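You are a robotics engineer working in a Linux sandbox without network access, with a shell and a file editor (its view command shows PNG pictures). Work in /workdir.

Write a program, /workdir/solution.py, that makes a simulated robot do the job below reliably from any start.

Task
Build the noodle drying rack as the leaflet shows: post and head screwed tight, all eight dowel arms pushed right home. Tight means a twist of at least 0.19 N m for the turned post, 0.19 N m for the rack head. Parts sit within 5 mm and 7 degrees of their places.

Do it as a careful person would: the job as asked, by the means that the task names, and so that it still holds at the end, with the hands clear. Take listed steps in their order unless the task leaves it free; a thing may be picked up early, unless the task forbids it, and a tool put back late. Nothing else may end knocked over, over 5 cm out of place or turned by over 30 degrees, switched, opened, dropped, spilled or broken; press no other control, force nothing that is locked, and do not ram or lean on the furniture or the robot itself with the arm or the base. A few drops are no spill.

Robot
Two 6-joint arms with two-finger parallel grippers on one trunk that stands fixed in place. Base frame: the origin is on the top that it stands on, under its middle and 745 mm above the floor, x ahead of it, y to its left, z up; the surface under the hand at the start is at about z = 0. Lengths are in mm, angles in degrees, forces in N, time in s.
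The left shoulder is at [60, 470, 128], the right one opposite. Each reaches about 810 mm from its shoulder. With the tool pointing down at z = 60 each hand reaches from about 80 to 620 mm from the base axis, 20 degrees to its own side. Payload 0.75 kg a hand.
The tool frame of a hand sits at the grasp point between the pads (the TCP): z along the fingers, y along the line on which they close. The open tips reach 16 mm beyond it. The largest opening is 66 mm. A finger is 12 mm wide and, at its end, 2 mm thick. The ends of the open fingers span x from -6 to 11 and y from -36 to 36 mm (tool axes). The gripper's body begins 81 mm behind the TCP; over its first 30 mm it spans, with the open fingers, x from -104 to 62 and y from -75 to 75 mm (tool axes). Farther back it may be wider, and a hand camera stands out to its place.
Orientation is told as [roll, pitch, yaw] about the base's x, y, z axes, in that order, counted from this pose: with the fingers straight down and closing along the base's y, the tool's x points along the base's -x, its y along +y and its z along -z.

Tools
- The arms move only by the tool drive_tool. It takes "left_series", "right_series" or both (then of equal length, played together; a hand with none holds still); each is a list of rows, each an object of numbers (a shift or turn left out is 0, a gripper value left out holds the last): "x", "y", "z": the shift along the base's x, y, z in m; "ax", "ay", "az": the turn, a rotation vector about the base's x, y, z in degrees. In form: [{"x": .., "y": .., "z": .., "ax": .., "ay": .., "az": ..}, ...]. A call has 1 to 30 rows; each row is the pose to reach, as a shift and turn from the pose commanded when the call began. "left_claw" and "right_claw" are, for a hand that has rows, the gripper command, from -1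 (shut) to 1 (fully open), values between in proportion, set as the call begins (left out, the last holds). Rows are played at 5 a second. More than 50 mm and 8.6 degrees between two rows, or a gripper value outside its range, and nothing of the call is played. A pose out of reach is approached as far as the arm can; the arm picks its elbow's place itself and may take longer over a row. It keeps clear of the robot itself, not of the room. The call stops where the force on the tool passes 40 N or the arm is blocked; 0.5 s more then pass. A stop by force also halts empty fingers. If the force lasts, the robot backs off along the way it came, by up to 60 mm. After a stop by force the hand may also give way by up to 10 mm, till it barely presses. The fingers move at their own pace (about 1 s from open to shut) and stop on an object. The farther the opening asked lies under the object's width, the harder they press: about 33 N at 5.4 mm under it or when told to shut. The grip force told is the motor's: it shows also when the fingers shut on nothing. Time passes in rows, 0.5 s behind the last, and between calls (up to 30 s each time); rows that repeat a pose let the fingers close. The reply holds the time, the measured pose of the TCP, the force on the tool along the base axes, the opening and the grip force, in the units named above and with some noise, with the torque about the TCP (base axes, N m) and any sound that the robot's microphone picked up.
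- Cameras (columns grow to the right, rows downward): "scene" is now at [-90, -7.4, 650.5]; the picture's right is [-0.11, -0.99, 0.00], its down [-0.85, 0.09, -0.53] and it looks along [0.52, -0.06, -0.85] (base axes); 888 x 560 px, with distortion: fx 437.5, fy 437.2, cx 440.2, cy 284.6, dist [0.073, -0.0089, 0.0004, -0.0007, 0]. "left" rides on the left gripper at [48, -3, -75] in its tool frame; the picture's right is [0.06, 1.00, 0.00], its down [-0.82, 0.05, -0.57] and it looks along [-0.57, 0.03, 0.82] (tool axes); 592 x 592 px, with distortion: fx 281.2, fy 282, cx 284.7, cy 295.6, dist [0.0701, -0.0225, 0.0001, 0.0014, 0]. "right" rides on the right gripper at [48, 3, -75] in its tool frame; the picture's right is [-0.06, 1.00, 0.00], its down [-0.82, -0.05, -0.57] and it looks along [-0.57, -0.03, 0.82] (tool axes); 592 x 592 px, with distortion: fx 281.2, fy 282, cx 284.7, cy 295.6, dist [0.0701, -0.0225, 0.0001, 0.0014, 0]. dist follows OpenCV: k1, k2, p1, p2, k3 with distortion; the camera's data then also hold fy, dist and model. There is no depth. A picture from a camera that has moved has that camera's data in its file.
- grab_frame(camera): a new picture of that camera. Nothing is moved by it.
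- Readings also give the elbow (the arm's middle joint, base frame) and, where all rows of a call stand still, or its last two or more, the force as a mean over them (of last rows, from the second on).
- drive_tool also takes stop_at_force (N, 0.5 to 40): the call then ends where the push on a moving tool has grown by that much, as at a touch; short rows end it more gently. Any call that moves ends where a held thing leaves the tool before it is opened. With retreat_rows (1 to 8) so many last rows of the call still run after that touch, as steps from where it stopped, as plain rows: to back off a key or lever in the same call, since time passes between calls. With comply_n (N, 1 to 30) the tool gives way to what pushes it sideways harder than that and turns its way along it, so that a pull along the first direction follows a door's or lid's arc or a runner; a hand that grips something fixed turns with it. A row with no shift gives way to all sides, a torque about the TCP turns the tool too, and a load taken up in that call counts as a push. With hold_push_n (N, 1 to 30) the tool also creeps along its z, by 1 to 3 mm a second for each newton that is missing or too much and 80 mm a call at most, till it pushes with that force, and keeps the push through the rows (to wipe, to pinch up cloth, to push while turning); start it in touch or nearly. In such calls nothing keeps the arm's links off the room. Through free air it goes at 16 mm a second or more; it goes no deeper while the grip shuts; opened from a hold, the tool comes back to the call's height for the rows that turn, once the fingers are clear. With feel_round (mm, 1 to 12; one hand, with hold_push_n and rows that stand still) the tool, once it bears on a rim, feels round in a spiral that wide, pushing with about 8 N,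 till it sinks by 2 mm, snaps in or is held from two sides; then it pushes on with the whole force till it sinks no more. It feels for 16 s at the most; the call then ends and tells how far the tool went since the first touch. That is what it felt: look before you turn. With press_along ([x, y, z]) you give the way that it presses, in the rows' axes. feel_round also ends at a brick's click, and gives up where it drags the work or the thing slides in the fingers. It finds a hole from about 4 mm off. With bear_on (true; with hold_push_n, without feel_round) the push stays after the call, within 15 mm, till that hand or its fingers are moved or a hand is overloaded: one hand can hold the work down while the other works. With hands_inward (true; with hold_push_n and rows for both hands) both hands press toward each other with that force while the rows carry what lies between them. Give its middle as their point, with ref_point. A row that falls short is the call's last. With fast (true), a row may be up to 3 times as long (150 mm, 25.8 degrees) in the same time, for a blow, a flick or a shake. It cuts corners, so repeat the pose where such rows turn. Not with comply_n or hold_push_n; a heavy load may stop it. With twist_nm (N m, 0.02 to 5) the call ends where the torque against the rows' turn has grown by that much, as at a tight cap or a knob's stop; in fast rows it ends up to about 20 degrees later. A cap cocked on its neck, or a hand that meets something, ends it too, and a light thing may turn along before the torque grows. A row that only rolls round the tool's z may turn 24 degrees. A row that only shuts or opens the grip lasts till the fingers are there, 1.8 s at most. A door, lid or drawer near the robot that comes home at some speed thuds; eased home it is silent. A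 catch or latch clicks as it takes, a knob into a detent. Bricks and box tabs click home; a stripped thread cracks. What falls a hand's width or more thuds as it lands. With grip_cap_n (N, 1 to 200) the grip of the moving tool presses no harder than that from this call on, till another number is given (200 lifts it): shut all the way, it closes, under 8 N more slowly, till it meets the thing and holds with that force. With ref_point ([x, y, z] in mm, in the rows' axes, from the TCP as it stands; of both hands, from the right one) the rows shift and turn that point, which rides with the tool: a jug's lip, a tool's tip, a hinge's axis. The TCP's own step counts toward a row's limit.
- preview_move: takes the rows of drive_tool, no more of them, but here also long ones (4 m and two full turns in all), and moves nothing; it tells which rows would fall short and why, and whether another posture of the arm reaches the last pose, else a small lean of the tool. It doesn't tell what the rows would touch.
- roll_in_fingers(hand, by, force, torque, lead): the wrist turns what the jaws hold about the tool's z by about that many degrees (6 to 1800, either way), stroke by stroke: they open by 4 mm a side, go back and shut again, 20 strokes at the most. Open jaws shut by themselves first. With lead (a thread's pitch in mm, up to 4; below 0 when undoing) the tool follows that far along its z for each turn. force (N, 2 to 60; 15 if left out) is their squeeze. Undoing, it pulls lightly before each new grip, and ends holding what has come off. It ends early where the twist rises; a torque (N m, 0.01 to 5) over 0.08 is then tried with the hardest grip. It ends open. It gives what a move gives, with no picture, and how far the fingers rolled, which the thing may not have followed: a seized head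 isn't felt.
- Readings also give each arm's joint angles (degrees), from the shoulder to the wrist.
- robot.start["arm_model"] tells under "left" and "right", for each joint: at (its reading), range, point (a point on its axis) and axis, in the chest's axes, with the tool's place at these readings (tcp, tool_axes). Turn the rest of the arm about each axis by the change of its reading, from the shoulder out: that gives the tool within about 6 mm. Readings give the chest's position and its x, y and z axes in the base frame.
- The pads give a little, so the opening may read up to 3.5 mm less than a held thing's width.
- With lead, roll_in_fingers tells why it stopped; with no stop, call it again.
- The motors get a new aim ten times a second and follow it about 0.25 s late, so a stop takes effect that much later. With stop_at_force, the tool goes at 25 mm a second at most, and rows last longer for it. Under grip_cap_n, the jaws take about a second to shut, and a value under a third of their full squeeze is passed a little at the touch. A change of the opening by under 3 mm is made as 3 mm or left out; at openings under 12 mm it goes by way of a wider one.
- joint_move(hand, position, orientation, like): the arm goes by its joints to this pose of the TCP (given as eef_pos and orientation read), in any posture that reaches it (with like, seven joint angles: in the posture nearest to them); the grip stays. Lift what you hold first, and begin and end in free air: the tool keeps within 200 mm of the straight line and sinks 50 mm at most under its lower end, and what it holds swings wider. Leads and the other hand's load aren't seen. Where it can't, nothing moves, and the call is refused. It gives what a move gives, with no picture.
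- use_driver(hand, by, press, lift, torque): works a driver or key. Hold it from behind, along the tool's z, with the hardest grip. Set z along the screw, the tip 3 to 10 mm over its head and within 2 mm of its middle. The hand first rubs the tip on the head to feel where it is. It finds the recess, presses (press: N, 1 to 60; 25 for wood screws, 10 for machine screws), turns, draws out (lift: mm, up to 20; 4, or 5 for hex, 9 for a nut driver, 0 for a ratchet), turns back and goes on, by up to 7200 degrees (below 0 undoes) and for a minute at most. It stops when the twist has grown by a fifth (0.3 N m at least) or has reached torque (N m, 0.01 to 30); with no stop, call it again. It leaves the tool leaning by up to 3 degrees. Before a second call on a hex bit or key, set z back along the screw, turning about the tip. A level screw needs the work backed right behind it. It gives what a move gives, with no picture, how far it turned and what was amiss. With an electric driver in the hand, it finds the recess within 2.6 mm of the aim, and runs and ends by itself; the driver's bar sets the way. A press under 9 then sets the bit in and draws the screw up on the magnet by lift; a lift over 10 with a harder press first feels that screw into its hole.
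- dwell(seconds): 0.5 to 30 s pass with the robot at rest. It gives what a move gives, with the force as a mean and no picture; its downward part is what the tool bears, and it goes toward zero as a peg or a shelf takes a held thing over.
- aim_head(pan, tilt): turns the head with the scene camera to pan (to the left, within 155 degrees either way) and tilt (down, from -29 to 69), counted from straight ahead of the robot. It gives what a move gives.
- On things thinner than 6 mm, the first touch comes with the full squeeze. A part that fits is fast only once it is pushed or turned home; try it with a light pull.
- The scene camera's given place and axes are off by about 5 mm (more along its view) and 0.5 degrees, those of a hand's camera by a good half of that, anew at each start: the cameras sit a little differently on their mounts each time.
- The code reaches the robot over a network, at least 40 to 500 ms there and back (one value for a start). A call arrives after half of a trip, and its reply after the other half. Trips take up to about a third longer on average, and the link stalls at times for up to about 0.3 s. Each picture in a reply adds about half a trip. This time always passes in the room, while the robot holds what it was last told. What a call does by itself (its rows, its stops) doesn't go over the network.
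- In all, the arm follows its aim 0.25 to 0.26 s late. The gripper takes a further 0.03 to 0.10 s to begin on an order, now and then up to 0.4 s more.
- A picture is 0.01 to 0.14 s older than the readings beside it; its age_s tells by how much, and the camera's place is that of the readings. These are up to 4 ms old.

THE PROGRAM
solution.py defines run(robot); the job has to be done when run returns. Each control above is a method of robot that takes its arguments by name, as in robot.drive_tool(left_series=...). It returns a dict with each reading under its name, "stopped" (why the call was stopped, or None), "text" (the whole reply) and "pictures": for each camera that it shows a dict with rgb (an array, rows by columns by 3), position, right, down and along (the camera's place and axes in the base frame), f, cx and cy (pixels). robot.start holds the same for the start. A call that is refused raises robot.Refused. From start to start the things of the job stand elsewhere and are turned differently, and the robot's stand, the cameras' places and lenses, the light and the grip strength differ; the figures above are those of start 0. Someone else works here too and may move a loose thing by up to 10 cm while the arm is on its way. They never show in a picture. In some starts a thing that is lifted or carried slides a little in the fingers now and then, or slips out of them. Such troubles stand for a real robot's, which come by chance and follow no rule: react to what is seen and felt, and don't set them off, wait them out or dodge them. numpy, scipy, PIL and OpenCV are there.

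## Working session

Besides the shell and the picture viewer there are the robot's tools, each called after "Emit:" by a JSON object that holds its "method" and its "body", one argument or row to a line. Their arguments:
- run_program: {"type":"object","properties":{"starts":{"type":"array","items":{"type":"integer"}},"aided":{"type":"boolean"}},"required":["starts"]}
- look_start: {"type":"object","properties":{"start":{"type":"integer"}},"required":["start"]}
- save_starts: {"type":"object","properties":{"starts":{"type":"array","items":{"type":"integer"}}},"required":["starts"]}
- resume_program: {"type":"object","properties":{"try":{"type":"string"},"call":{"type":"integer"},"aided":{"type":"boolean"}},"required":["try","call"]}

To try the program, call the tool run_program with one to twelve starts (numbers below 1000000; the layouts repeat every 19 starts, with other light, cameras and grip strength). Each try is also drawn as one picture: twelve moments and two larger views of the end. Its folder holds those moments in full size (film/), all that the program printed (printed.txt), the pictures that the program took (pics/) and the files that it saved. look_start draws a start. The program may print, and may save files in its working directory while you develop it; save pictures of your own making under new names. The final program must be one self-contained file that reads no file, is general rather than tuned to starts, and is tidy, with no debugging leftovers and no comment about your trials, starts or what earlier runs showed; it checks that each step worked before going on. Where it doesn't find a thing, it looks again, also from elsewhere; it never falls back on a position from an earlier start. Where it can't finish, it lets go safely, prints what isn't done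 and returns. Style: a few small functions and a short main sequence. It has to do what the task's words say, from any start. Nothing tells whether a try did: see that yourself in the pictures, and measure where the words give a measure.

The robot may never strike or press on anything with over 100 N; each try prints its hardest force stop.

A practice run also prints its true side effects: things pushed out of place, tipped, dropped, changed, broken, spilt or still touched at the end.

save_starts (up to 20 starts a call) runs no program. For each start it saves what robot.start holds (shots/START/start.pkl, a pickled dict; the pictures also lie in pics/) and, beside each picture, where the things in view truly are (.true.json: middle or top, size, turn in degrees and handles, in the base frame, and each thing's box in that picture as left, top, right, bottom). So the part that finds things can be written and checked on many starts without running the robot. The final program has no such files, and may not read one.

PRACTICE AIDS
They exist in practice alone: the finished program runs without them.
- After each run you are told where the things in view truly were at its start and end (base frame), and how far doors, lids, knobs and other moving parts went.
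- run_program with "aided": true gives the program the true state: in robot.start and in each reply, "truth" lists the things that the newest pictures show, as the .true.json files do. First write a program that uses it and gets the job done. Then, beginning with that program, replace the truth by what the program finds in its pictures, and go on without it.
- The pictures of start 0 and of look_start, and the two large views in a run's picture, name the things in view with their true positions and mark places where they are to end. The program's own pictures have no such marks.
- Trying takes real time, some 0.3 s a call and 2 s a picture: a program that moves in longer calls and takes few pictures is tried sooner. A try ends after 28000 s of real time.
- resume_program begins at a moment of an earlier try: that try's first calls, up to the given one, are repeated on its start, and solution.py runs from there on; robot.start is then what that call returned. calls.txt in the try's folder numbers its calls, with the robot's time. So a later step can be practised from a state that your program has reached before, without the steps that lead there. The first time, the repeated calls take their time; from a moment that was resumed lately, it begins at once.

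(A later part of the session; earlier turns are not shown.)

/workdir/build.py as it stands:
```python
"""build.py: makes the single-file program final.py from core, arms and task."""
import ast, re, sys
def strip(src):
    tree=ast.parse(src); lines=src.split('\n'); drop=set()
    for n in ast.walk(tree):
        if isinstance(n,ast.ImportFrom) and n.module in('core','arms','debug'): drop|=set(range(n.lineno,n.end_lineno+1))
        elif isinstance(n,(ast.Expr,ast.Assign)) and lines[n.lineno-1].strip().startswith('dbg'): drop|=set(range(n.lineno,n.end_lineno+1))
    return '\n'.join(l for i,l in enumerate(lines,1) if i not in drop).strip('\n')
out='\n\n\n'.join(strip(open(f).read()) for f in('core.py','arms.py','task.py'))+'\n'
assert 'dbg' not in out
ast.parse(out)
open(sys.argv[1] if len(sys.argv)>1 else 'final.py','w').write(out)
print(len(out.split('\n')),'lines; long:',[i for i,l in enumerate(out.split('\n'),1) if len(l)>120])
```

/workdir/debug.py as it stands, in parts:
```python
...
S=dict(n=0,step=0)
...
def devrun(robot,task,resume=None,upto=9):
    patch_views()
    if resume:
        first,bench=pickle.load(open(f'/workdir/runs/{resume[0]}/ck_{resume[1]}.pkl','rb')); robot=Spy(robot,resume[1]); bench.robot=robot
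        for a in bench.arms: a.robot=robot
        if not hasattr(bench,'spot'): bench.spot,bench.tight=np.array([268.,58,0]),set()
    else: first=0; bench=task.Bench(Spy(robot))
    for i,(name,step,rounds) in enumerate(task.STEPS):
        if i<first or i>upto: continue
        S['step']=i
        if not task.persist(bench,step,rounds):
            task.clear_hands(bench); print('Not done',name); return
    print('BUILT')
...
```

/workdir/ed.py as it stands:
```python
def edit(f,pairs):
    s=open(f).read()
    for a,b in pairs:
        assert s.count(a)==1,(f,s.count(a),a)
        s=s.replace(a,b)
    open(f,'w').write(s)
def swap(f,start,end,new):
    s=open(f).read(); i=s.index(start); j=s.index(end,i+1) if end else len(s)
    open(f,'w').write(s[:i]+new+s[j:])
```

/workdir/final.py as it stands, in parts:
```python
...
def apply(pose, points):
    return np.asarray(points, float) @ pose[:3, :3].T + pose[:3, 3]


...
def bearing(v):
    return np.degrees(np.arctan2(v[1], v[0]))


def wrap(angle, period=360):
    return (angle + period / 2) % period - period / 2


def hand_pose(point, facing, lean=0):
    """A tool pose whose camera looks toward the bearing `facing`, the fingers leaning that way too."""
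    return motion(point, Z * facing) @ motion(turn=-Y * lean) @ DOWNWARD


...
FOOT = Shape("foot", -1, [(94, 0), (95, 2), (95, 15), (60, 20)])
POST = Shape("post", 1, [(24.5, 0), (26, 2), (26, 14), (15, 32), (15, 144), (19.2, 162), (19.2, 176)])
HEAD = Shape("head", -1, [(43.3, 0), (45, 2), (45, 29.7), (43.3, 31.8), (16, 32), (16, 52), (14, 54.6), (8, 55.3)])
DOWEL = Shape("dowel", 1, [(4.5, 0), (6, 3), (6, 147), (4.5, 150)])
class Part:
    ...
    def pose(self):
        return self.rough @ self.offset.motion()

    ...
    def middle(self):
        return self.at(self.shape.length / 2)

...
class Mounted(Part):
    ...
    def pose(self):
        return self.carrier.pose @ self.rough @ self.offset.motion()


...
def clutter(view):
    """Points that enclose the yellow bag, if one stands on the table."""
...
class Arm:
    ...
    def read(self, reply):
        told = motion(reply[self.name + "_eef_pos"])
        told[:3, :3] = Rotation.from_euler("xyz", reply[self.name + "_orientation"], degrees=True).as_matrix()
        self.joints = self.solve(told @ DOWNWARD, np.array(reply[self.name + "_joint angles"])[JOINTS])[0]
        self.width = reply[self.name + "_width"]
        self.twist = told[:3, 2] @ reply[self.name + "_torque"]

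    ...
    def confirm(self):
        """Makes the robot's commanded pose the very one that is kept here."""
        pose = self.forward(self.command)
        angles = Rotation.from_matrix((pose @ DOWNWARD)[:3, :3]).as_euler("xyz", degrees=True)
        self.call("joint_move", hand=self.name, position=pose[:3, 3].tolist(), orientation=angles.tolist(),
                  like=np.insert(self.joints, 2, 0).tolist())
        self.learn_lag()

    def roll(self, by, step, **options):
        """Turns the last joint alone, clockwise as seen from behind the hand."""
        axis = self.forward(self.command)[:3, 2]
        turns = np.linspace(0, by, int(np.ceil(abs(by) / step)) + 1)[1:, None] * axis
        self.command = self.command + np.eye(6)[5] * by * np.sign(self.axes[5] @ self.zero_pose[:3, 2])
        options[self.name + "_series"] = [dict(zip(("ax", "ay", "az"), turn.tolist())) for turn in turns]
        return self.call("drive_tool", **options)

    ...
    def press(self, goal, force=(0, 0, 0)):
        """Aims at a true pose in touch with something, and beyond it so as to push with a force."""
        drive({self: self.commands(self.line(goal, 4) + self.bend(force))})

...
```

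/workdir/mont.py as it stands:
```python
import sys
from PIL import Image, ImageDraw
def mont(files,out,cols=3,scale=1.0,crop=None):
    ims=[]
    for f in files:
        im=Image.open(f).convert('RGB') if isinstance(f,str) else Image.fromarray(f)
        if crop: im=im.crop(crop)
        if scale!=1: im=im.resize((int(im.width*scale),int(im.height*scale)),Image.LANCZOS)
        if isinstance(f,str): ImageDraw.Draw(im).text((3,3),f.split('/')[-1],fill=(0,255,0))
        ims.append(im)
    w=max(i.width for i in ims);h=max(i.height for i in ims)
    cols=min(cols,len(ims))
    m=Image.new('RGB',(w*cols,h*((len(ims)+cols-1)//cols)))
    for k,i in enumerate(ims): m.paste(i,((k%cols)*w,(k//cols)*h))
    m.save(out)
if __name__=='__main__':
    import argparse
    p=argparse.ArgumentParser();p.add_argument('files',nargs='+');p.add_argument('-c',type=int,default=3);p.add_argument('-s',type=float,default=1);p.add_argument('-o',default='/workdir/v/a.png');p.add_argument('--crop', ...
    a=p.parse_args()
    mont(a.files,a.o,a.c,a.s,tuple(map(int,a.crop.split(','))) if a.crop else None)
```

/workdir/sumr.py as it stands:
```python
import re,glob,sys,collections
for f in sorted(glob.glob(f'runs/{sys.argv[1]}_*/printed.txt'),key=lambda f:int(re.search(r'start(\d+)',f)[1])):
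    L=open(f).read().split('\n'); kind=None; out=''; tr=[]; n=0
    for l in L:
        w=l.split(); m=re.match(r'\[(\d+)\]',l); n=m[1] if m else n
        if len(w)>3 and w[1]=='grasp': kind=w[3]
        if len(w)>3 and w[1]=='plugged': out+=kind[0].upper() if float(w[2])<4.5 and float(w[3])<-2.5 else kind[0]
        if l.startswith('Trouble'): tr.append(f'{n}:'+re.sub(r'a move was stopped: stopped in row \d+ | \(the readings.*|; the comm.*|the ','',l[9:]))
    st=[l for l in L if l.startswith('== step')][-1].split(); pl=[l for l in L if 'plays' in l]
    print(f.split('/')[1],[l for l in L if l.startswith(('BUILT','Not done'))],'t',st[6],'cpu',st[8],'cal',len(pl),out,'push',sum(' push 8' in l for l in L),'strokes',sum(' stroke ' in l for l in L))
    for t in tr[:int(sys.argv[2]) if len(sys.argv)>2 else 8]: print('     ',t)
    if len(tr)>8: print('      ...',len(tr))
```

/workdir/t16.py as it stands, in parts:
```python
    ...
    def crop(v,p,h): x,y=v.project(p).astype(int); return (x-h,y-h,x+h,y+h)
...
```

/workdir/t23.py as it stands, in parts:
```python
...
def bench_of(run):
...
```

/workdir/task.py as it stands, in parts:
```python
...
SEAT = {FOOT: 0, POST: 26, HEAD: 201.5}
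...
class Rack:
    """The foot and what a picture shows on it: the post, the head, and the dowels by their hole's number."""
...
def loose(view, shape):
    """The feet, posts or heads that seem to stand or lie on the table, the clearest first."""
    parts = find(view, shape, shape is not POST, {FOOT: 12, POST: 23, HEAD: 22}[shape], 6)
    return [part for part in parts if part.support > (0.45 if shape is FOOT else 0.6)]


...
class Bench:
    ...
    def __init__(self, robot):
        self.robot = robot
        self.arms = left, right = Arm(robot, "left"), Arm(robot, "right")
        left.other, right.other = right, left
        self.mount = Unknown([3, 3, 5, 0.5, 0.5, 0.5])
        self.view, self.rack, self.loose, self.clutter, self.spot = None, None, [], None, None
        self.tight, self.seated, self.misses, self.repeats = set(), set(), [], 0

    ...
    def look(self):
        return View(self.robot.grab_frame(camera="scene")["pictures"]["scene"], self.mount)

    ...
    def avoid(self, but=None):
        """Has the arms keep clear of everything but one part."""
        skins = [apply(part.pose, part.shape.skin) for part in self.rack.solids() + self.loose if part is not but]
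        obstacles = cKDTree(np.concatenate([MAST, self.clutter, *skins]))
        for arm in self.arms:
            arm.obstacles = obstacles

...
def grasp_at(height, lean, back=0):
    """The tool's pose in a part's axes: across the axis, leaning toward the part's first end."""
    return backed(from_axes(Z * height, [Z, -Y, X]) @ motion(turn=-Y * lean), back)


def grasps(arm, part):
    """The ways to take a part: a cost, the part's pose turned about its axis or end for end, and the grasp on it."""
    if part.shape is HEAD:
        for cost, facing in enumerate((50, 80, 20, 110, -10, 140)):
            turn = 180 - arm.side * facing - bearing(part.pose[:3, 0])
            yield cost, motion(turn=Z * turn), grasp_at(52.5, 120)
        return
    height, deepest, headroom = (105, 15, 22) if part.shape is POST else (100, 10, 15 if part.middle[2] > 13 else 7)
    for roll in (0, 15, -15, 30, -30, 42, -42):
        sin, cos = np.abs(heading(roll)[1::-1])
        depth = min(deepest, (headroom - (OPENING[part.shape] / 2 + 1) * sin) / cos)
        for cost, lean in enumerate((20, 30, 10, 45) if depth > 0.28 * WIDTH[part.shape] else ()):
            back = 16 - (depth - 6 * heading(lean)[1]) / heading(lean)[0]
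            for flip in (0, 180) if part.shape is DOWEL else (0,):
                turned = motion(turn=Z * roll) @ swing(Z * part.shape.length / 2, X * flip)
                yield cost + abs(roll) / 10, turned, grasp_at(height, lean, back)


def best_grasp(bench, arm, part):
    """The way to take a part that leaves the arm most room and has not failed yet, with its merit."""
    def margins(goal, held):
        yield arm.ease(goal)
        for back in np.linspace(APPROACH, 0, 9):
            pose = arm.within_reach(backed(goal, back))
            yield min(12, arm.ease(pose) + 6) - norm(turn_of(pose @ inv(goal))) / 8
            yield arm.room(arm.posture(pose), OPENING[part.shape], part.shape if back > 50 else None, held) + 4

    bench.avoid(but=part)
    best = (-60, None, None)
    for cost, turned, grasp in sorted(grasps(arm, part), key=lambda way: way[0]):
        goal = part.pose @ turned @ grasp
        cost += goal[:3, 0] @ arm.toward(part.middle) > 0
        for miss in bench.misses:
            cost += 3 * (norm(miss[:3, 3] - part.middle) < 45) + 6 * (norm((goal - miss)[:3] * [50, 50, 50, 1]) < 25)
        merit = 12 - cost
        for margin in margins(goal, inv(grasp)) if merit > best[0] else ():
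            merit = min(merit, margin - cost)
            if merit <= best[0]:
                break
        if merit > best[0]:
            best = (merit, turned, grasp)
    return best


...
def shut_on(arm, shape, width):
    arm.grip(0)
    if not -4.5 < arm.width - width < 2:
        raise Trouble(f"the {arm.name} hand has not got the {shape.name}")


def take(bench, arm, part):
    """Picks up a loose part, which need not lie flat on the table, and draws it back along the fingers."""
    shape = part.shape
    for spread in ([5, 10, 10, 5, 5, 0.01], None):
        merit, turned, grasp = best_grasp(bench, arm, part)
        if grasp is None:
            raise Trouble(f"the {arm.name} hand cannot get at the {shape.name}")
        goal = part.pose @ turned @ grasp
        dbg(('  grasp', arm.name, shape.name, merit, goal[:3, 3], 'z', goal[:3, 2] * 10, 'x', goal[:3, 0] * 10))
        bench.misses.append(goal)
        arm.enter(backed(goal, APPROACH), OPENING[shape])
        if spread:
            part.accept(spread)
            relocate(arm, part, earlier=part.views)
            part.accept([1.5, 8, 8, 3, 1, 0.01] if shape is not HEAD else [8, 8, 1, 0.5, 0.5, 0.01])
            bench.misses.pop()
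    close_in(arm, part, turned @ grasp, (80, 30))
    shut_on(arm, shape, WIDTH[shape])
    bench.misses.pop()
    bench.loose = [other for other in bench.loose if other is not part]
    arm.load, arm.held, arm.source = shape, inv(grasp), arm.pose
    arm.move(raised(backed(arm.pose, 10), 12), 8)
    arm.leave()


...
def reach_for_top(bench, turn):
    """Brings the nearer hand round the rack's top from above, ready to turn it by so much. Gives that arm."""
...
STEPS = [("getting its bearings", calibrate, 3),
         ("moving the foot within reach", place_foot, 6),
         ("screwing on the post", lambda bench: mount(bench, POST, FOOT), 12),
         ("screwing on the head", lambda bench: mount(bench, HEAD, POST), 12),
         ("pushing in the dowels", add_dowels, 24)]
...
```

View /workdir/v/a.png

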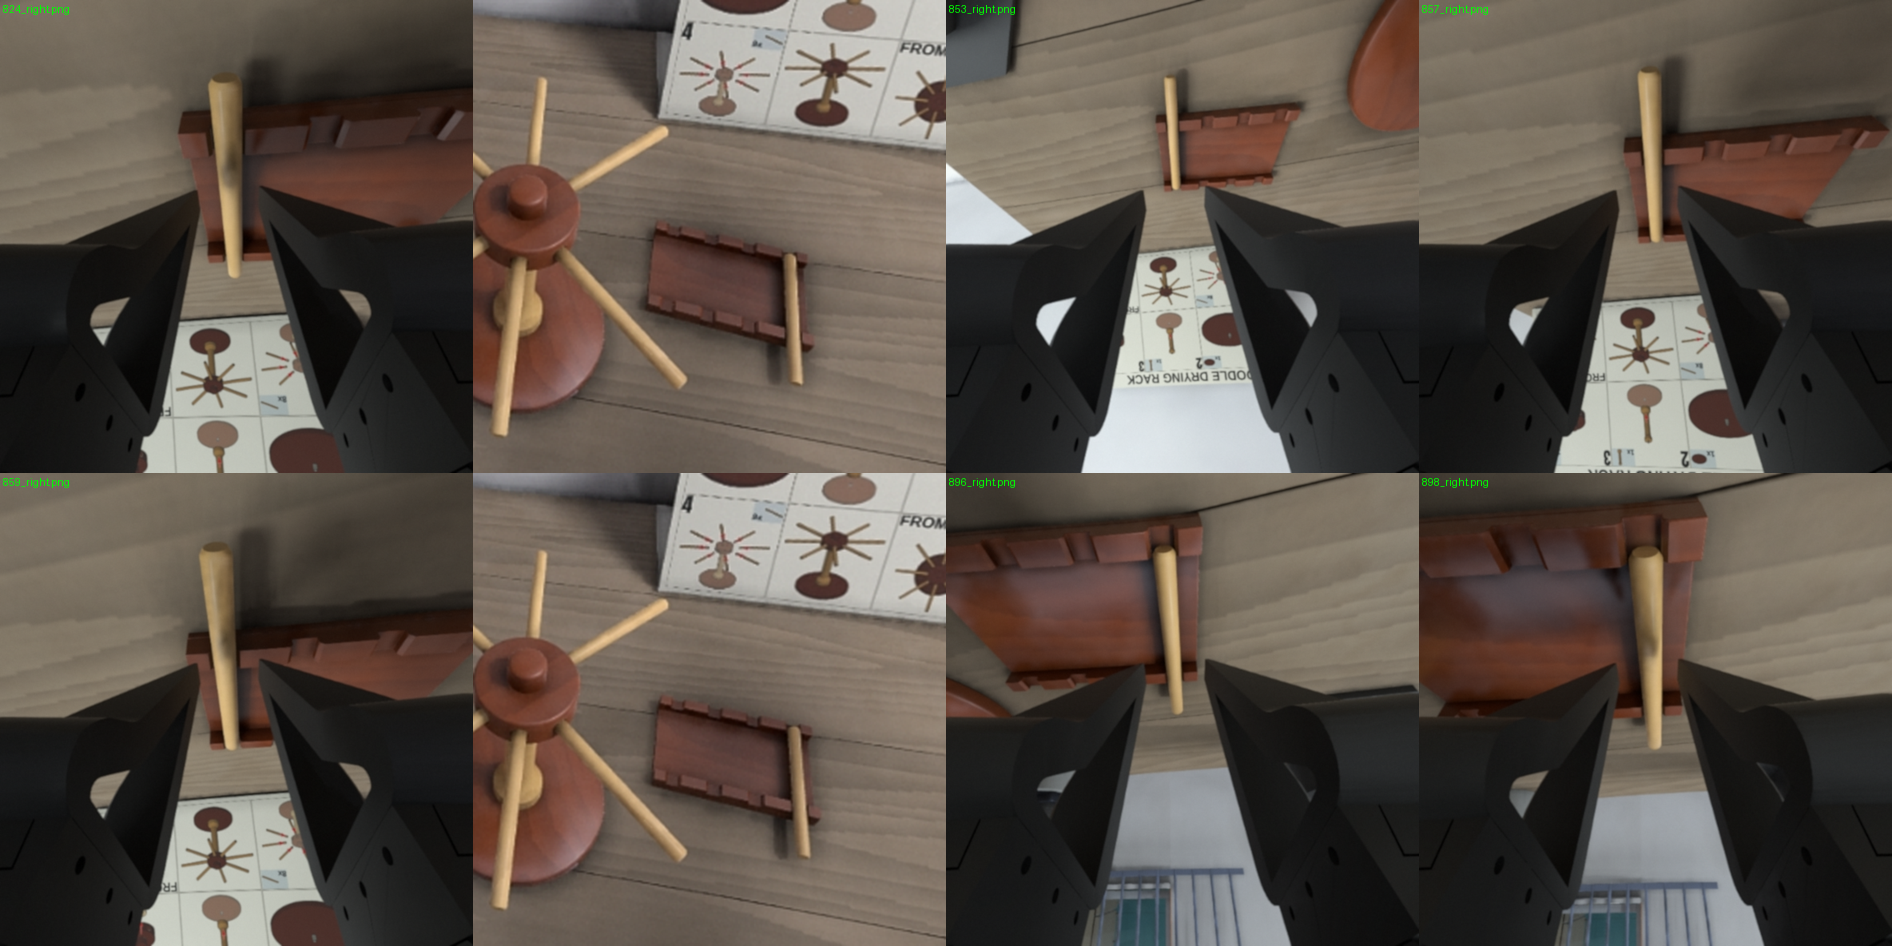

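```bash
cd /workdir && grep -n -A18 "^def grasps" task.py | head -24; python - <<'E'
from ed import *
edit('task.py',[
('self.tight, self.seated, self.misses, self.repeats = set(), set(), [], 0','self.tight, self.seated, self.misses, self.lifted, self.repeats = set(), set(), [], [], 0'),
('''def grasps(arm, part):
    """The ways to take a part: a cost, the part's pose turned about its axis or end for end, and the grasp on it."""
''','''def grasps(bench, arm, part):
    """The ways to take a part: a cost, the part's pose turned about its axis or end for end, and the grasp on it.

    A dowel that was lifted before may lie shifted along its rest, and is taken near its middle to miss the rails.
    """
'''),
('''    height, deepest, headroom = (105, 15, 22) if part.shape is POST else (100, 10, 15 if part.middle[2] > 13 else 7)
''','''    height, deepest, headroom = 105, 15, 22
    if part.shape is DOWEL:
        shifted = any(norm(part.middle - place) < 36 for place in bench.lifted)
        height, deepest, headroom = 80 if shifted else 100, 10, 15 if part.middle[2] > 13 else 7
'''),
('sorted(grasps(arm, part), key','sorted(grasps(bench, arm, part), key'),
('''    bench.loose = [other for other in bench.loose if other is not part]
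''','''    bench.lifted.append(part.middle)
    bench.loose = [other for other in bench.loose if other is not part]
'''),
])
edit('debug.py',[("        if not hasattr(bench,'spot')","        if not hasattr(bench,'lifted'): bench.lifted,bench.repeats=list(S.get('lifted',[])),0\n        if not hasattr(bench,'spot')")])
E
grep -n "grasps(" *.py | grep -v solution | grep -v final; ls runs/038_start10 | grep ck_ | tr '\n' ' '; sed -n '/^\[365\]/,/^\[42[0-9]\]/p' runs/038_start10/printed.txt | cut -c1-170 | head -50
```

```text
212:def grasps(arm, part):
213-    """The ways to take a part: a cost, the part's pose turned about its axis or end for end, and the grasp on it."""
214-    if part.shape is HEAD:
215-        for cost, facing in enumerate((50, 80, 20, 110, -10, 140)):
216-            turn = 180 - arm.side * facing - bearing(part.pose[:3, 0])
217-            yield cost, motion(turn=Z * turn), grasp_at(52.5, 120)
218-        return
219-    height, deepest, headroom = (105, 15, 22) if part.shape is POST else (100, 10, 15 if part.middle[2] > 13 else 7)
220-    for roll in (0, 15, -15, 30, -30, 42, -42):
221-        sin, cos = np.abs(heading(roll)[1::-1])
222-        depth = min(deepest, (headroom - (OPENING[part.shape] / 2 + 1) * sin) / cos)
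223-        for cost, lean in enumerate((20, 30, 10, 45) if depth > 0.28 * WIDTH[part.shape] else ()):
224-            back = 16 - (depth - 6 * heading(lean)[1]) / heading(lean)[0]
225-            for flip in (0, 180) if part.shape is DOWEL else (0,):
226-                turned = motion(turn=Z * roll) @ swing(Z * part.shape.length / 2, X * flip)
227-                yield cost + abs(roll) / 10, turned, grasp_at(height, lean, back)
228-
229-
230-def best_grasp(bench, arm, part):
task.py:212:def grasps(bench, arm, part):
task.py:247:    for cost, turned, grasp in sorted(grasps(bench, arm, part), key=lambda way: way[0]):
ck_0.pkl ck_120.pkl ck_181.pkl ck_186.pkl ck_224.pkl ck_283.pkl ck_288.pkl ck_313.pkl ck_386.pkl ck_417.pkl ck_483.pkl ck_520.pkl ck_53.pkl ck_638.pkl ck_669.pkl ck_70.pkl ck_74.pkl ck_763.pkl ck_794.pkl ck_888.pkl [365]   hover right dowel 0.93 0.94 [ 144.7 -166.2   19.6] [ 0.1 -0.1 -0.4] pitch 0.0
[365]   grasp right dowel 12.0 [ 117.1 -166.    26.7] z [ 3.4 -0.  -9.4] x [-9.4  0.  -3.4]
[366]      T dowel arm [255, 137, 217] yaw -89 tilt 16 [209, 225] r 98.0 az 91
[369]   hover right dowel 0.92 [ 144.5 -166.1   21. ] [-0.2  0.1  1.4] pitch -0.05
[371]   hover right dowel 0.9 [ 143.9 -166.1   20.9] [-0.5 -0.  -0.1] pitch -0.26
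[374]   closed in [0.9 0.2 0.4]
[377]   ! stopped in row 5 (right hand): the held thing left the tool; the commanded pose is now the measured one
Trouble: the dowel slipped out of the right hand
== step 4 call 386 t 742.1 cpu 54
[387]   rack [255.1  35.7  -0. ] 0.91 0.62 0.88 [255.   35.7  26. ] [255.6  35.7 201.5]
[387]     spokes [255.5  35.6 201.5] [(90, 0.66, 0.9)]
[388]      T dowel arm [256, 137, 214] yaw -89 tilt 15 [203, 225] r 98.0 az 91
[388]      T dowel arm [125, -163, 20] yaw 0 tilt 15 [12, 27] 
[388]      T dowel arm [146, -205, 20] yaw 0 tilt 12 [13, 27] 
[388]      T dowel arm [146, -248, 20] yaw 0 tilt 12 [13, 27] 
[388]      T dowel arm [146, -291, 20] yaw 0 tilt 12 [13, 27] 
[397]     spokes [255.4  35.7 201.7] [(90, 0.7, 0.5)]
[397]   loose [('d', 152, 277, 1.0), ('d', 127, 242, 1.0), ('d', 176, 313, 1.0), ('d', 123, -166, 1.0), ('d', 144, -208, 0.92), ('d', 143, -294, 0.88), ('d', 144, -251, 0
[397]     merit right [ 122.7 -165.9   19.9] 12.0
[397]   grasp right dowel 12.0 [  95.1 -165.6   27. ] z [ 3.4 -0.  -9.4] x [-9.4  0.1 -3.4]
[400]   hover right dowel 0.98 1.0 [ 123.2 -165.8   20.4] [0.5 0.1 0.5] pitch -0.32
[400]   grasp right dowel 12.0 [  95.7 -165.6   27.6] z [ 3.4 -0.  -9.4] x [-9.4  0.1 -3.4]
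[405]   hover right dowel 0.94 [ 122.6 -166.    21.5] [-0.7 -0.2  1.1] pitch -0.27
[407]   hover right dowel 0.95 [ 122.7 -166.1   21.3] [ 0.2 -0.1 -0.2] pitch -0.23
[412]   ! stopped in row 1 (right hand): the force on the tool passed its limit at 47 N (the readings are from after the stop); the commanded pose is now the me
Trouble: a move was stopped: stopped in row 1 (right hand): the force on the tool passed its limit at 47 N (the readings are from after the stop); the commanded pose is n
== step 4 call 417 t 804.8 cpu 56
[418]   rack [255.   35.8  -0. ] 0.91 0.59 0.88 [255.   35.7  26. ] [255.5  35.7 201.5]
[418]     spokes [255.5  35.6 201.5] [(90, 0.66, 0.8)]
[419]      T dowel arm [126, -161, 20] yaw 0 tilt 15 [12, 27] 
[419]      T dowel arm [147, -203, 20] yaw 0 tilt 12 [13, 27] 
[419]      T dowel arm [147, -246, 20] yaw 0 tilt 13 [13, 27] 
[419]      T dowel arm [147, -289, 20] yaw 0 tilt 13 [13, 27] 
[428]     spokes [255.3  35.7 201.7] [(90, 0.69, 0.5)]
```

```bash
cd /workdir && cat > solution.py <<'F'
import sys; sys.path.insert(0,'/workdir')
import task, debug, numpy as np
def run(robot):
    debug.S['lifted']=[np.array([x,y,20.]) for x,y in [(152,277),(127,242),(176,313),(144,-166),(144,-208),(143,-294),(144,-251)]]
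    debug.devrun(robot,task,resume=('038_start10',386))
    print('-'*3200)
F
```

```text
(no output)
```

Emit:
{"method": "resume_program", "body": {
  "try": "038_start10",
  "call": 386,
  "aided": true
}}

```text
start 10: the program ran to its end; ended at 1565 s after 463 calls; force stops 0; side effects: none; picture: runs/045_start10/film.png
truly, at the start (base frame, mm): noodle rack foot middle [176.0, 18.0, 20.0], turned -106.0 degrees; dowel arm middle [176.0, 314.0, 20.0], turned -34.0 degrees; dowel arm middle [151.0, 278.0, 20.0], turned -34.0 degrees; dowel arm middle [127.0, 243.0, 20.0], turned -34.0 degrees; dowel arm middle [102.0, 206.0, 20.0], turned -34.0 degrees; dowel arm middle [146.0, -163.0, 20.0], turned 0.0 degrees; dowel arm middle [146.0, -206.0, 20.0], turned 0.0 degrees; dowel arm middle [146.0, -249.0, 20.0], turned 0.0 degrees; dowel arm middle [146.0, -292.0, 20.0], turned 0.0 degrees; turned post middle [412.0, 241.0, 23.0], turned -171.0 degrees; rack head middle [284.0, -320.0, 28.0], turned 179.0 degrees; rack leaflet middle [481.0, -423.0, 133.0], turned -91.0 degrees; dowel rest middle [146.0, -228.0, 10.0], turned -90.0 degrees; dowel rest middle [139.0, 260.0, 10.0], turned -124.0 degrees
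truly, at the end (base frame, mm): noodle rack foot middle [260.0, 37.0, 20.0], turned 45.0 degrees; dowel arm middle [261.0, 136.0, 214.0], turned -91.0 degrees; dowel arm middle [191.0, 107.0, 214.0], turned -45.0 degrees; dowel arm middle [161.0, 39.0, 214.0], turned -1.0 degrees; dowel arm middle [189.0, -31.0, 214.0], turned 44.0 degrees; dowel arm middle [329.0, 107.0, 214.0], turned -135.0 degrees; dowel arm middle [358.0, 36.0, 214.0], turned 179.0 degrees; dowel arm middle [330.0, -32.0, 214.0], turned 135.0 degrees; dowel arm middle [259.0, -61.0, 214.0], turned -91.0 degrees; turned post middle [260.0, 37.0, 121.0], turned -144.0 degrees; rack head middle [260.0, 37.0, 229.0], turned 0.0 degrees; rack leaflet middle [481.0, -423.0, 133.0], turned -91.0 degrees; fine semolina bag middle [515.0, 520.0, 85.0], turned -80.0 degrees
------------------------------------------------------------------------------------------------------------------------------------------------------------------------------------------------------------------------------------------------------------------------------------------------------------------------------------------------------------------------------------------------------------------------------------------------------------------------------------------------------------------------------------------------------------------------------------------------------------------------------------------------------------------------------------------------------------------------------------------------------------------------------------------------------------------------------------------------------------------------------------------------------------------------------------------------------------------------------------------------------------------------------------------------------------------------------------------------------------------------------------------------------------------------------------------------------------------------------------------------------------------------------------------------------------------------------------------------------------------------------------------------------------------------------------------------------------------------------------------------------------------------------------------------------------------------------------------------------------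---------------------------------------------------------------------------------------------------------------------------------------------------------------------------------------------------------------------------------------------------------------------------------------------------------------------------------------------------------------------------------------------------------------------------------------------------------------------------------------------------------------------------------------------------------------------------------------------------------------------------------------------------------------------------------------------------------------------------------------------------------------------------------------------------------------------------------------------------------------------------------------------------------------------------------------------------------------------------------------
```

```bash
cd /workdir && grep -E "grasp|closed in|plugged|push 8|Trouble|!|~|BUILT|== step" runs/045_start10/printed.txt | cut -c1-140; python sumr.py 045 2>&1 | head
```

```text
== step 4 call 386 t None cpu 1
[397]   grasp right dowel 12.0 [ 115.1 -165.8   27. ] z [ 3.4 -0.  -9.4] x [-9.4  0.1 -3.4]
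[400]   grasp right dowel 12.0 [ 115.3 -165.6   28.2] z [ 3.3 -0.  -9.4] x [-9.4  0.1 -3.3]
[409]   closed in [0.  0.1 0.6]
[430]   plugged 1.37 -9.21
[441]   closed in [-0.7  0.1 -0.2]
[445]     push 8 [  4. -23.] [  0.8 -22.9]
== step 4 call 450 t 850.2 cpu 8
[477]   closed in [ 1.9 -0.  -0.3]
[497]   grasp left dowel 10.0 [122.  245.5  26.7] z [ 1.4 -1.  -9.8] x [-8.1  5.6 -1.7]
[500]   grasp left dowel 10.0 [121.9 245.1  27.5] z [ 1.4 -1.  -9.9] x [-8.1  5.6 -1.7]
[509]   closed in [-0.4  0.9 -0.3]
[531]   plugged 0.41 -23.4
[533]   grasp right dowel 12.0 [ 137.3 -207.8   27. ] z [ 3.4 -0.  -9.4] x [-9.4  0.1 -3.4]
[536]   grasp right dowel 12.0 [ 137.3 -207.8   27. ] z [ 3.4 -0.  -9.4] x [-9.4  0.1 -3.4]
[550]   closed in [-0.4 -0.3 -0. ]
[570]   plugged 0.21 -10.77
[575]     push 8 [  3.2 -28.9] [  1. -28.]
== step 4 call 580 t 1074.2 cpu 24
[606]   closed in [ 0.7  0.5 -0.2]
[626]   grasp left dowel 10.5 [145.9 282.3  26.7] z [ 4.2  0.  -9.1] x [-7.2  6.1 -3.3]
[629]   grasp left dowel 10.5 [145.4 281.3  28.4] z [ 4.1  0.2 -9.1] x [-7.3  6.1 -3.1]
[639]   closed in [-0.2 -1.2 -0.2]
[660]   plugged 0.44 -9.07
[662]   grasp right dowel 12.0 [ 135.5 -250.3   27. ] z [ 3.4 -0.  -9.4] x [-9.4  0.1 -3.4]
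[665]   grasp right dowel 12.0 [ 136.8 -250.    27.7] z [ 3.3 -0.  -9.4] x [-9.4  0.1 -3.3]
[674]   closed in [ 0.3 -0.7 -0.2]
[695]   plugged 0.43 -10.82
[700]     push 8 [  3.1 -21.4] [  2.8 -22.2]
== step 4 call 705 t 1295.9 cpu 42
[731]   closed in [ 0.6 -0.4 -0.5]
[751]   grasp left dowel 9.5 [183.  309.2  26.8] z [-1.4  4.  -9.1] x [ 8.2 -4.7 -3.3]
[754]   grasp left dowel 9.0 [168.5 313.5  30.7] z [ 5.5  1.9 -8.1] x [-6.7  6.8 -3. ]
[764]   closed in [-0.4 -0.6 -0.7]
[786]   plugged 0.45 -9.93
[788]   grasp right dowel 11.0 [ 152.  -293.3   27.1] z [-3.4  0.  -9.4] x [ 9.4 -0.1 -3.4]
[791]   grasp right dowel 11.0 [ 151.3 -293.    27.9] z [-3.4  0.  -9.4] x [ 9.4 -0.1 -3.4]
[800]   closed in [-0.4 -0.3  0.3]
[822]   plugged 1.85 -9.73
[827]     push 8 [  3.5 -21.7] [  1.8 -21.9]
== step 4 call 832 t 1528.7 cpu 62
BUILT
045_start10 ['BUILT'] t 1528.7 cpu 62 cal 0 DDDDDDD push 4 strokes 0
```

```bash
cd /workdir && python - <<'E'
from ed import *
edit('task.py',[
('''    A dowel that was lifted before may lie shifted along its rest, and is taken near its middle to miss the rails.
''','''    A dowel that has fallen back shifted along its rest is taken near where its middle was, between the rails.
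'''),
('''    height, deepest, headroom = 105, 15, 22
    if part.shape is DOWEL:
        shifted = any(norm(part.middle - place) < 36 for place in bench.lifted)
        height, deepest, headroom = 80 if shifted else 100, 10, 15 if part.middle[2] > 13 else 7
''','''    usual, deepest, headroom = (105, 15, 22) if part.shape is POST else (100, 10, 15 if part.middle[2] > 13 else 7)
    first = next((place for place in bench.lifted if norm(place - part.middle) < 40), part.middle)
'''),
('''                yield cost + abs(roll) / 10, turned, grasp_at(height, lean, back)
''','''                height = np.clip(apply(inv(part.pose @ turned), first)[2] + 28, 80, usual)
                yield cost + abs(roll) / 10 + (usual - height) / 5, turned, grasp_at(height, lean, back)
'''),
('''    bench.lifted.append(part.middle)
''','''    bench.lifted += [part.middle] * (shape is DOWEL)
'''),
])
E
sed -n 212,232p task.py; python build.py
cat > solution.py <<'F'
import sys; sys.path.insert(0,'/workdir')
import task, debug, numpy as np
def run(robot):
    debug.S['lifted']=[np.array([143.9,-166.1,20.9])]
    task.STEPS[4]=(task.STEPS[4][0],task.STEPS[4][1],2)
    debug.devrun(robot,task,resume=('038_start10',386))
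    print('-'*3200)
F
```

```text
def grasps(bench, arm, part):
    """The ways to take a part: a cost, the part's pose turned about its axis or end for end, and the grasp on it.

    A dowel that has fallen back shifted along its rest is taken near where its middle was, between the rails.
    """
    if part.shape is HEAD:
        for cost, facing in enumerate((50, 80, 20, 110, -10, 140)):
            turn = 180 - arm.side * facing - bearing(part.pose[:3, 0])
            yield cost, motion(turn=Z * turn), grasp_at(52.5, 120)
        return
    usual, deepest, headroom = (105, 15, 22) if part.shape is POST else (100, 10, 15 if part.middle[2] > 13 else 7)
    first = next((place for place in bench.lifted if norm(place - part.middle) < 40), part.middle)
    for roll in (0, 15, -15, 30, -30, 42, -42):
        sin, cos = np.abs(heading(roll)[1::-1])
        depth = min(deepest, (headroom - (OPENING[part.shape] / 2 + 1) * sin) / cos)
        for cost, lean in enumerate((20, 30, 10, 45) if depth > 0.28 * WIDTH[part.shape] else ()):
            back = 16 - (depth - 6 * heading(lean)[1]) / heading(lean)[0]
            for flip in (0, 180) if part.shape is DOWEL else (0,):
                turned = motion(turn=Z * roll) @ swing(Z * part.shape.length / 2, X * flip)
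                height = np.clip(apply(inv(part.pose @ turned), first)[2] + 28, 80, usual)
                yield cost + abs(roll) / 10 + (usual - height) / 5, turned, grasp_at(height, lean, back)
1456 lines; long: []
```

Emit:
{"method": "resume_program", "body": {
  "try": "038_start10",
  "call": 386,
  "aided": true
}}

```text
start 10: the program ran to its end; ended at 1125 s after 231 calls; force stops 0; side effects: none; picture: runs/046_start10/film.png
truly, at the start (base frame, mm): noodle rack foot middle [176.0, 18.0, 20.0], turned -106.0 degrees; dowel arm middle [176.0, 314.0, 20.0], turned -34.0 degrees; dowel arm middle [151.0, 278.0, 20.0], turned -34.0 degrees; dowel arm middle [127.0, 243.0, 20.0], turned -34.0 degrees; dowel arm middle [102.0, 206.0, 20.0], turned -34.0 degrees; dowel arm middle [146.0, -163.0, 20.0], turned 0.0 degrees; dowel arm middle [146.0, -206.0, 20.0], turned 0.0 degrees; dowel arm middle [146.0, -249.0, 20.0], turned 0.0 degrees; dowel arm middle [146.0, -292.0, 20.0], turned 0.0 degrees; turned post middle [412.0, 241.0, 23.0], turned -171.0 degrees; rack head middle [284.0, -320.0, 28.0], turned 179.0 degrees; rack leaflet middle [481.0, -423.0, 133.0], turned -91.0 degrees; dowel rest middle [146.0, -228.0, 10.0], turned -90.0 degrees; dowel rest middle [139.0, 260.0, 10.0], turned -124.0 degrees
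truly, at the end (base frame, mm): noodle rack foot middle [263.0, 36.0, 20.0], turned -120.0 degrees; dowel arm middle [178.0, 317.0, 20.0], turned -35.0 degrees; dowel arm middle [154.0, 281.0, 20.0], turned -35.0 degrees; dowel arm middle [253.0, 134.0, 214.0], turned -85.0 degrees; dowel arm middle [327.0, 111.0, 214.0], turned -131.0 degrees; dowel arm middle [200.0, -40.0, 214.0], turned -130.0 degrees; dowel arm middle [273.0, -61.0, 214.0], turned 96.0 degrees; dowel arm middle [146.0, -245.0, 20.0], turned -1.0 degrees; dowel arm middle [145.0, -288.0, 20.0], turned -1.0 degrees; turned post middle [263.0, 36.0, 121.0], turned 45.0 degrees; rack head middle [263.0, 36.0, 229.0], turned -175.0 degrees; fine semolina bag middle [515.0, 520.0, 85.0], turned -80.0 degrees; rack leaflet middle [481.0, -423.0, 133.0], turned -91.0 degrees
---------------------------------------------------------------------------------------------------------------------------------------------------------------------------------------------------------------------------------------------------------------------------------------------------------------------------------------------------------------------------------------------------------------------------------------------------------------------------------------------------------------------------------------------------------------------------------------------------------------------------------------------------------------------------------------------------------------------------------------------------------------------------------------------------------------------------------------------------------------------------------------------------------------------------------------------------------------------------------------------------------------------------------------------------------------------------------------------------------------------------------------------------------------------------------------------------------------------------------------------------------------------------------------------------------------------------------------------------------------------------------------------------------------------------------------------------------------------------------------------------------------------------------------------------------------------------------------------------------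------------------------------------------------------------------------------------------------------------------------------------------------------------------------------------------------------------------------------------------------------------------------------------------------------------------------------------------------------------------------------------------------------------------------------------------------------------------------------------------------------------------------------------------------------------------------------------------------------------------------------------------------------------------------------------------------------------------------------------------------------------------------------------------------------------------------------------------------------------------------------------------------------------------------------------------------------------------------------------------
```

```bash
cd /workdir && grep -E "grasp|closed in|plugged|push 8|Trouble|!|~|BUILT|== step|Not done" runs/046_start10/printed.txt | cut -c1-140; p=runs/044_start108/pics; ls $p/*.png | sed 's/.*\///; s/.png//; s/_scene/s/; s/_left/l/; s/_right/r/' | sort -n | tr '\n' ' '
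```

```text
== step 4 call 386 t None cpu 1
[397]   grasp right dowel 11.0 [ 150.3 -166.2   27. ] z [-3.4  0.  -9.4] x [ 9.4 -0.1 -3.4]
[400]   grasp right dowel 11.0 [ 150.4 -166.1   27.4] z [-3.4  0.  -9.4] x [ 9.4 -0.1 -3.4]
[412]   closed in [ 0.6 -1.5 -2.7]
[436]   plugged 1.91 -9.22
[451]   closed in [-1.2  2.8 -1.2]
[455]     push 8 [  4.4 -22. ] [  1.5 -21.8]
== step 4 call 460 t 857.9 cpu 8
[490]   closed in [-1.4 -0.8  3.9]
[510]   grasp left dowel 10.5 [103.5 256.2  26.7] z [ 4.2  0.  -9.1] x [-7.2  6.1 -3.3]
[513]   grasp left dowel 10.5 [102.5 254.9  29.9] z [ 4.   0.2 -9.2] x [-7.3  6.1 -3.1]
[523]   closed in [-0.5  0.5  0. ]
[549]   plugged 2.29 -1.06
[561]   plugged 0.71 -14.25
[563]   grasp right dowel 12.0 [ 117.  -207.1   27. ] z [ 3.4 -0.  -9.4] x [-9.4  0.1 -3.4]
[566]   grasp right dowel 12.0 [ 116.8 -206.9   27.8] z [ 3.3 -0.  -9.4] x [-9.4  0.1 -3.3]
[576]   closed in [-0.7  1.  -0.4]
[597]   plugged 0.86 -10.52
[602]     push 8 [  2.7 -21.8] [  2.8 -22. ]
Not done pushing in the dowels
000l 000r 000s 007s 011l 015l 019l 022l 028l 031l 035l 042r 045r 049r 052r 058r 061r 065r 069s 070s 075l 080l 082l 097s 098l 100s 101l 109s 110l 119s 123r 184s 185s 188r 192r 194r 206s 207r 209s 210r 218s 219r 225s 229r 289s 290s 293l 298r 305r 318s 321l 326r 332l 336l 338l 349s 350l 364s 367l 372r 377l 382l 384l 395s 396l 398s 399l 407s 408l 413r 417r 419r 431s 432r 435s 436r 444s 445r 462s 465l 470r 476r 490s 493l 498r 503l 507l 509l 520s 521l 523s 524l 532s 533l 538r 542r 544r 554s 555r 557s 558r 569s 570r 587s 590l 595r 601r 615s 618l 623r 628l 632l 634l 645s 646l 648s 649l 657s 658l 663r 667r 669r 680s 681r 684s 685r 693s 694r 711s 714l 719r 725r 738s 741l 746r 751l 755l 757l 768s 771l 776r 781l 785l 787l 797s 798l 800s 801l 809s 810l 815r 819r 821r 832s 833r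 836s 837r 848s 849r 851s 852r 860s 861r 878s 881l 886r 
```

```bash
cd /workdir && ls runs/044_start113/pics/*.png | sed 's/.*\///; s/.png//; s/_scene/s/; s/_left/l/; s/_right/r/' | sort -n | sed -n 18,45p | tr '\n' ' '; python - <<'E'
from mont import mont
from PIL import Image
import numpy as np
p='runs/044_start108/pics/'
def sc(n,box=(130,60,580,510)): return np.array(Image.open(p+n+'_scene.png').convert('RGB').crop(box).resize((592,592),Image.LANCZOS))
mont([p+'338_left.png',sc('349'),p+'350_left.png',sc('364'),p+'384_left.png',sc('738'),sc('768'),p+'787_left.png'],'v/a.png',4,0.8)
E
```

```text
064r 068s 074r 078r 096s 097s 101l 106l 108l 122s 125l 131l 133l 146s 147l 149s 150l 159s 160l 168s 172r 269s 270s 273r 277r 279r 294s 295r 
```

View /workdir/v/a.png

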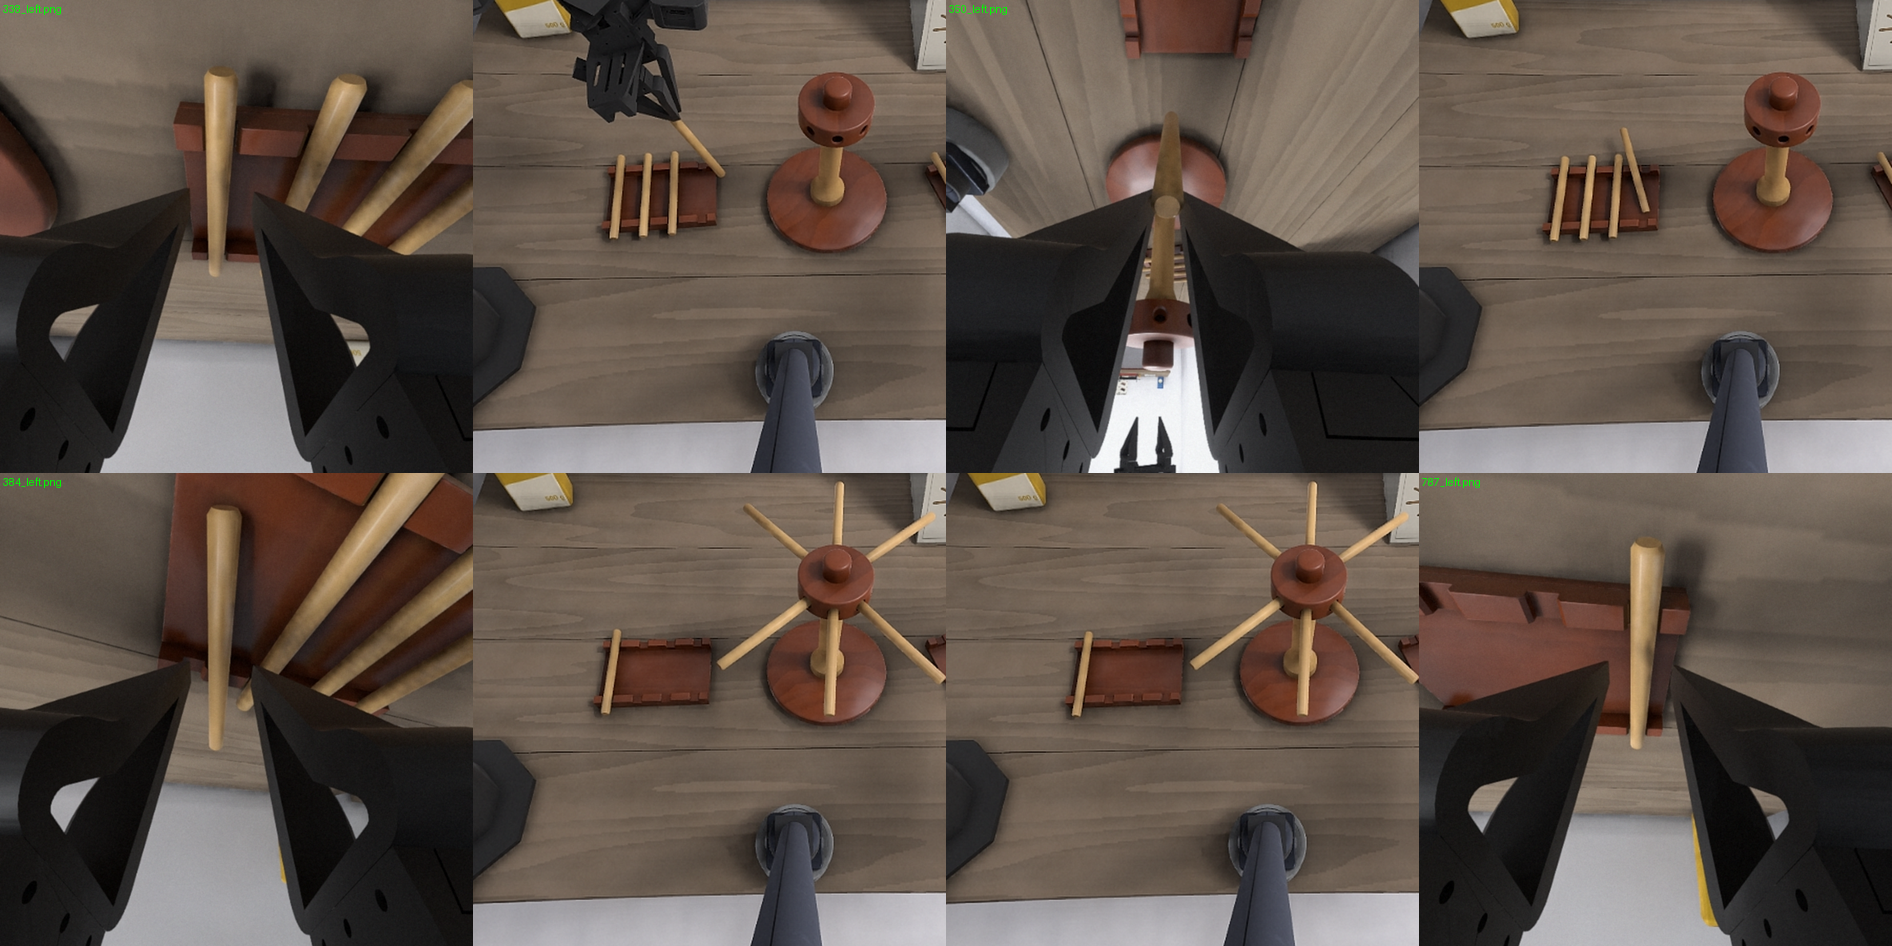

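Emit:
{"method": "save_starts", "body": {
  "starts": [109,113,110]
}}

```text
shots/109: start.pkl, pics/000_scene.true.json, pics/000_right.true.json, pics/000_left.true.json
shots/113: start.pkl, pics/000_scene.true.json, pics/000_right.true.json, pics/000_left.true.json
shots/110: start.pkl, pics/000_scene.true.json, pics/000_right.true.json, pics/000_left.true.json
```

```bash
cd /workdir && cat > x5.py <<'E'
from t23 import *
HERE=[None]
def go(robot,run):
    task.dbg=lambda *a:None
    b=bench_of(run); b.robot=robot; os.chdir(HERE[0])
    r=robot.dwell(seconds=0.5)
    for a in b.arms:
        a.robot=robot; a.read(r); a.command=a.joints
    for a in b.arms: a.confirm(); a.parked=True
    view=b.look(); b.rack=Rack(view,loose(view,FOOT)[0],{POST,HEAD}); b.clutter=clutter(view); b.avoid()
    arm=reach_for_top(b,0)
    def yaws():
        robot.grab_frame(camera='scene'); T={t['name']:t for t in robot.dwell(seconds=0.5)['truth']}
        f,p,h=[T[n]['yaw'] if n in T else np.nan for n in('noodle rack foot','turned post','rack head')]
        return 'foot %.0f post-foot %.0f head-post %.0f'%(f,wrap(p-f),wrap(h-p))
    free=[]
    for s in (4,4,4,-4,-4,-4): arm.roll(s,4); free.append(round(arm.twist,2))
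    print('free',free,yaws())
    shut_on(arm,HEAD,32)
    arm.press(hand_pose([*arm.pose[:2,3],SEAT[HEAD]+51],bearing(-arm.pose[:3,0])),-Z*10)
    for i in range(6):
        tw=[]
        for j in range(2): arm.roll(-2,2); tw.append(round(arm.twist,2))
        print(tw,yaws())
E
cat > solution.py <<'E'
import sys; sys.path.insert(0,'/workdir')
import os
def run(robot):
    here=os.getcwd(); os.chdir('/workdir')
    import x5
    x5.HERE[0]=here; x5.go(robot,'runs/044_start113')
E
sed -n 160,262p runs/044_start113/calls.txt | awk '{printf "%s:%.1f ", $1, $2-p; p=$2}'
```

```text
160:279.3 161:1.4 162:3.0 163:1.2 164:0.8 165:5.6 166:0.8 167:1.0 168:3.0 169:1.0 170:0.8 171:5.6 172:0.8 173:1.4 174:3.0 175:1.7 176:0.8 177:3.6 178:0.8 179:1.0 180:3.0 181:1.5 182:0.8 183:2.4 184:0.8 185:1.4 186:1.4 187:0.8 188:1.0 189:1.0 190:0.8 191:0.8 192:0.8 193:0.8 194:0.7 195:0.8 196:0.8 197:0.8 198:0.8 199:0.8 200:0.8 201:0.8 202:0.8 203:0.8 204:0.8 205:3.4 206:1.4 207:1.0 208:3.0 209:1.7 210:0.8 211:1.0 212:0.8 213:1.4 214:0.8 215:0.8 216:1.0 217:0.8 218:0.8 219:0.8 220:0.8 221:0.7 222:0.8 223:0.8 224:0.8 225:0.9 226:0.7 227:0.8 228:0.9 229:0.8 230:1.0 231:1.2 232:1.0 233:2.2 234:5.6 235:0.8 236:0.1 237:1.5 238:3.8 239:0.8 240:0.0 241:1.1 242:0.8 243:2.0 244:0.1 245:2.5 246:0.1 247:1.0 248:0.8 249:1.6 250:0.8 251:0.8 252:0.8 253:1.0 254:1.1 255:1.3 256:2.8 257:4.5 258:0.8 259:1.2 260:0.1 261:0.2 262:2.4 
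```

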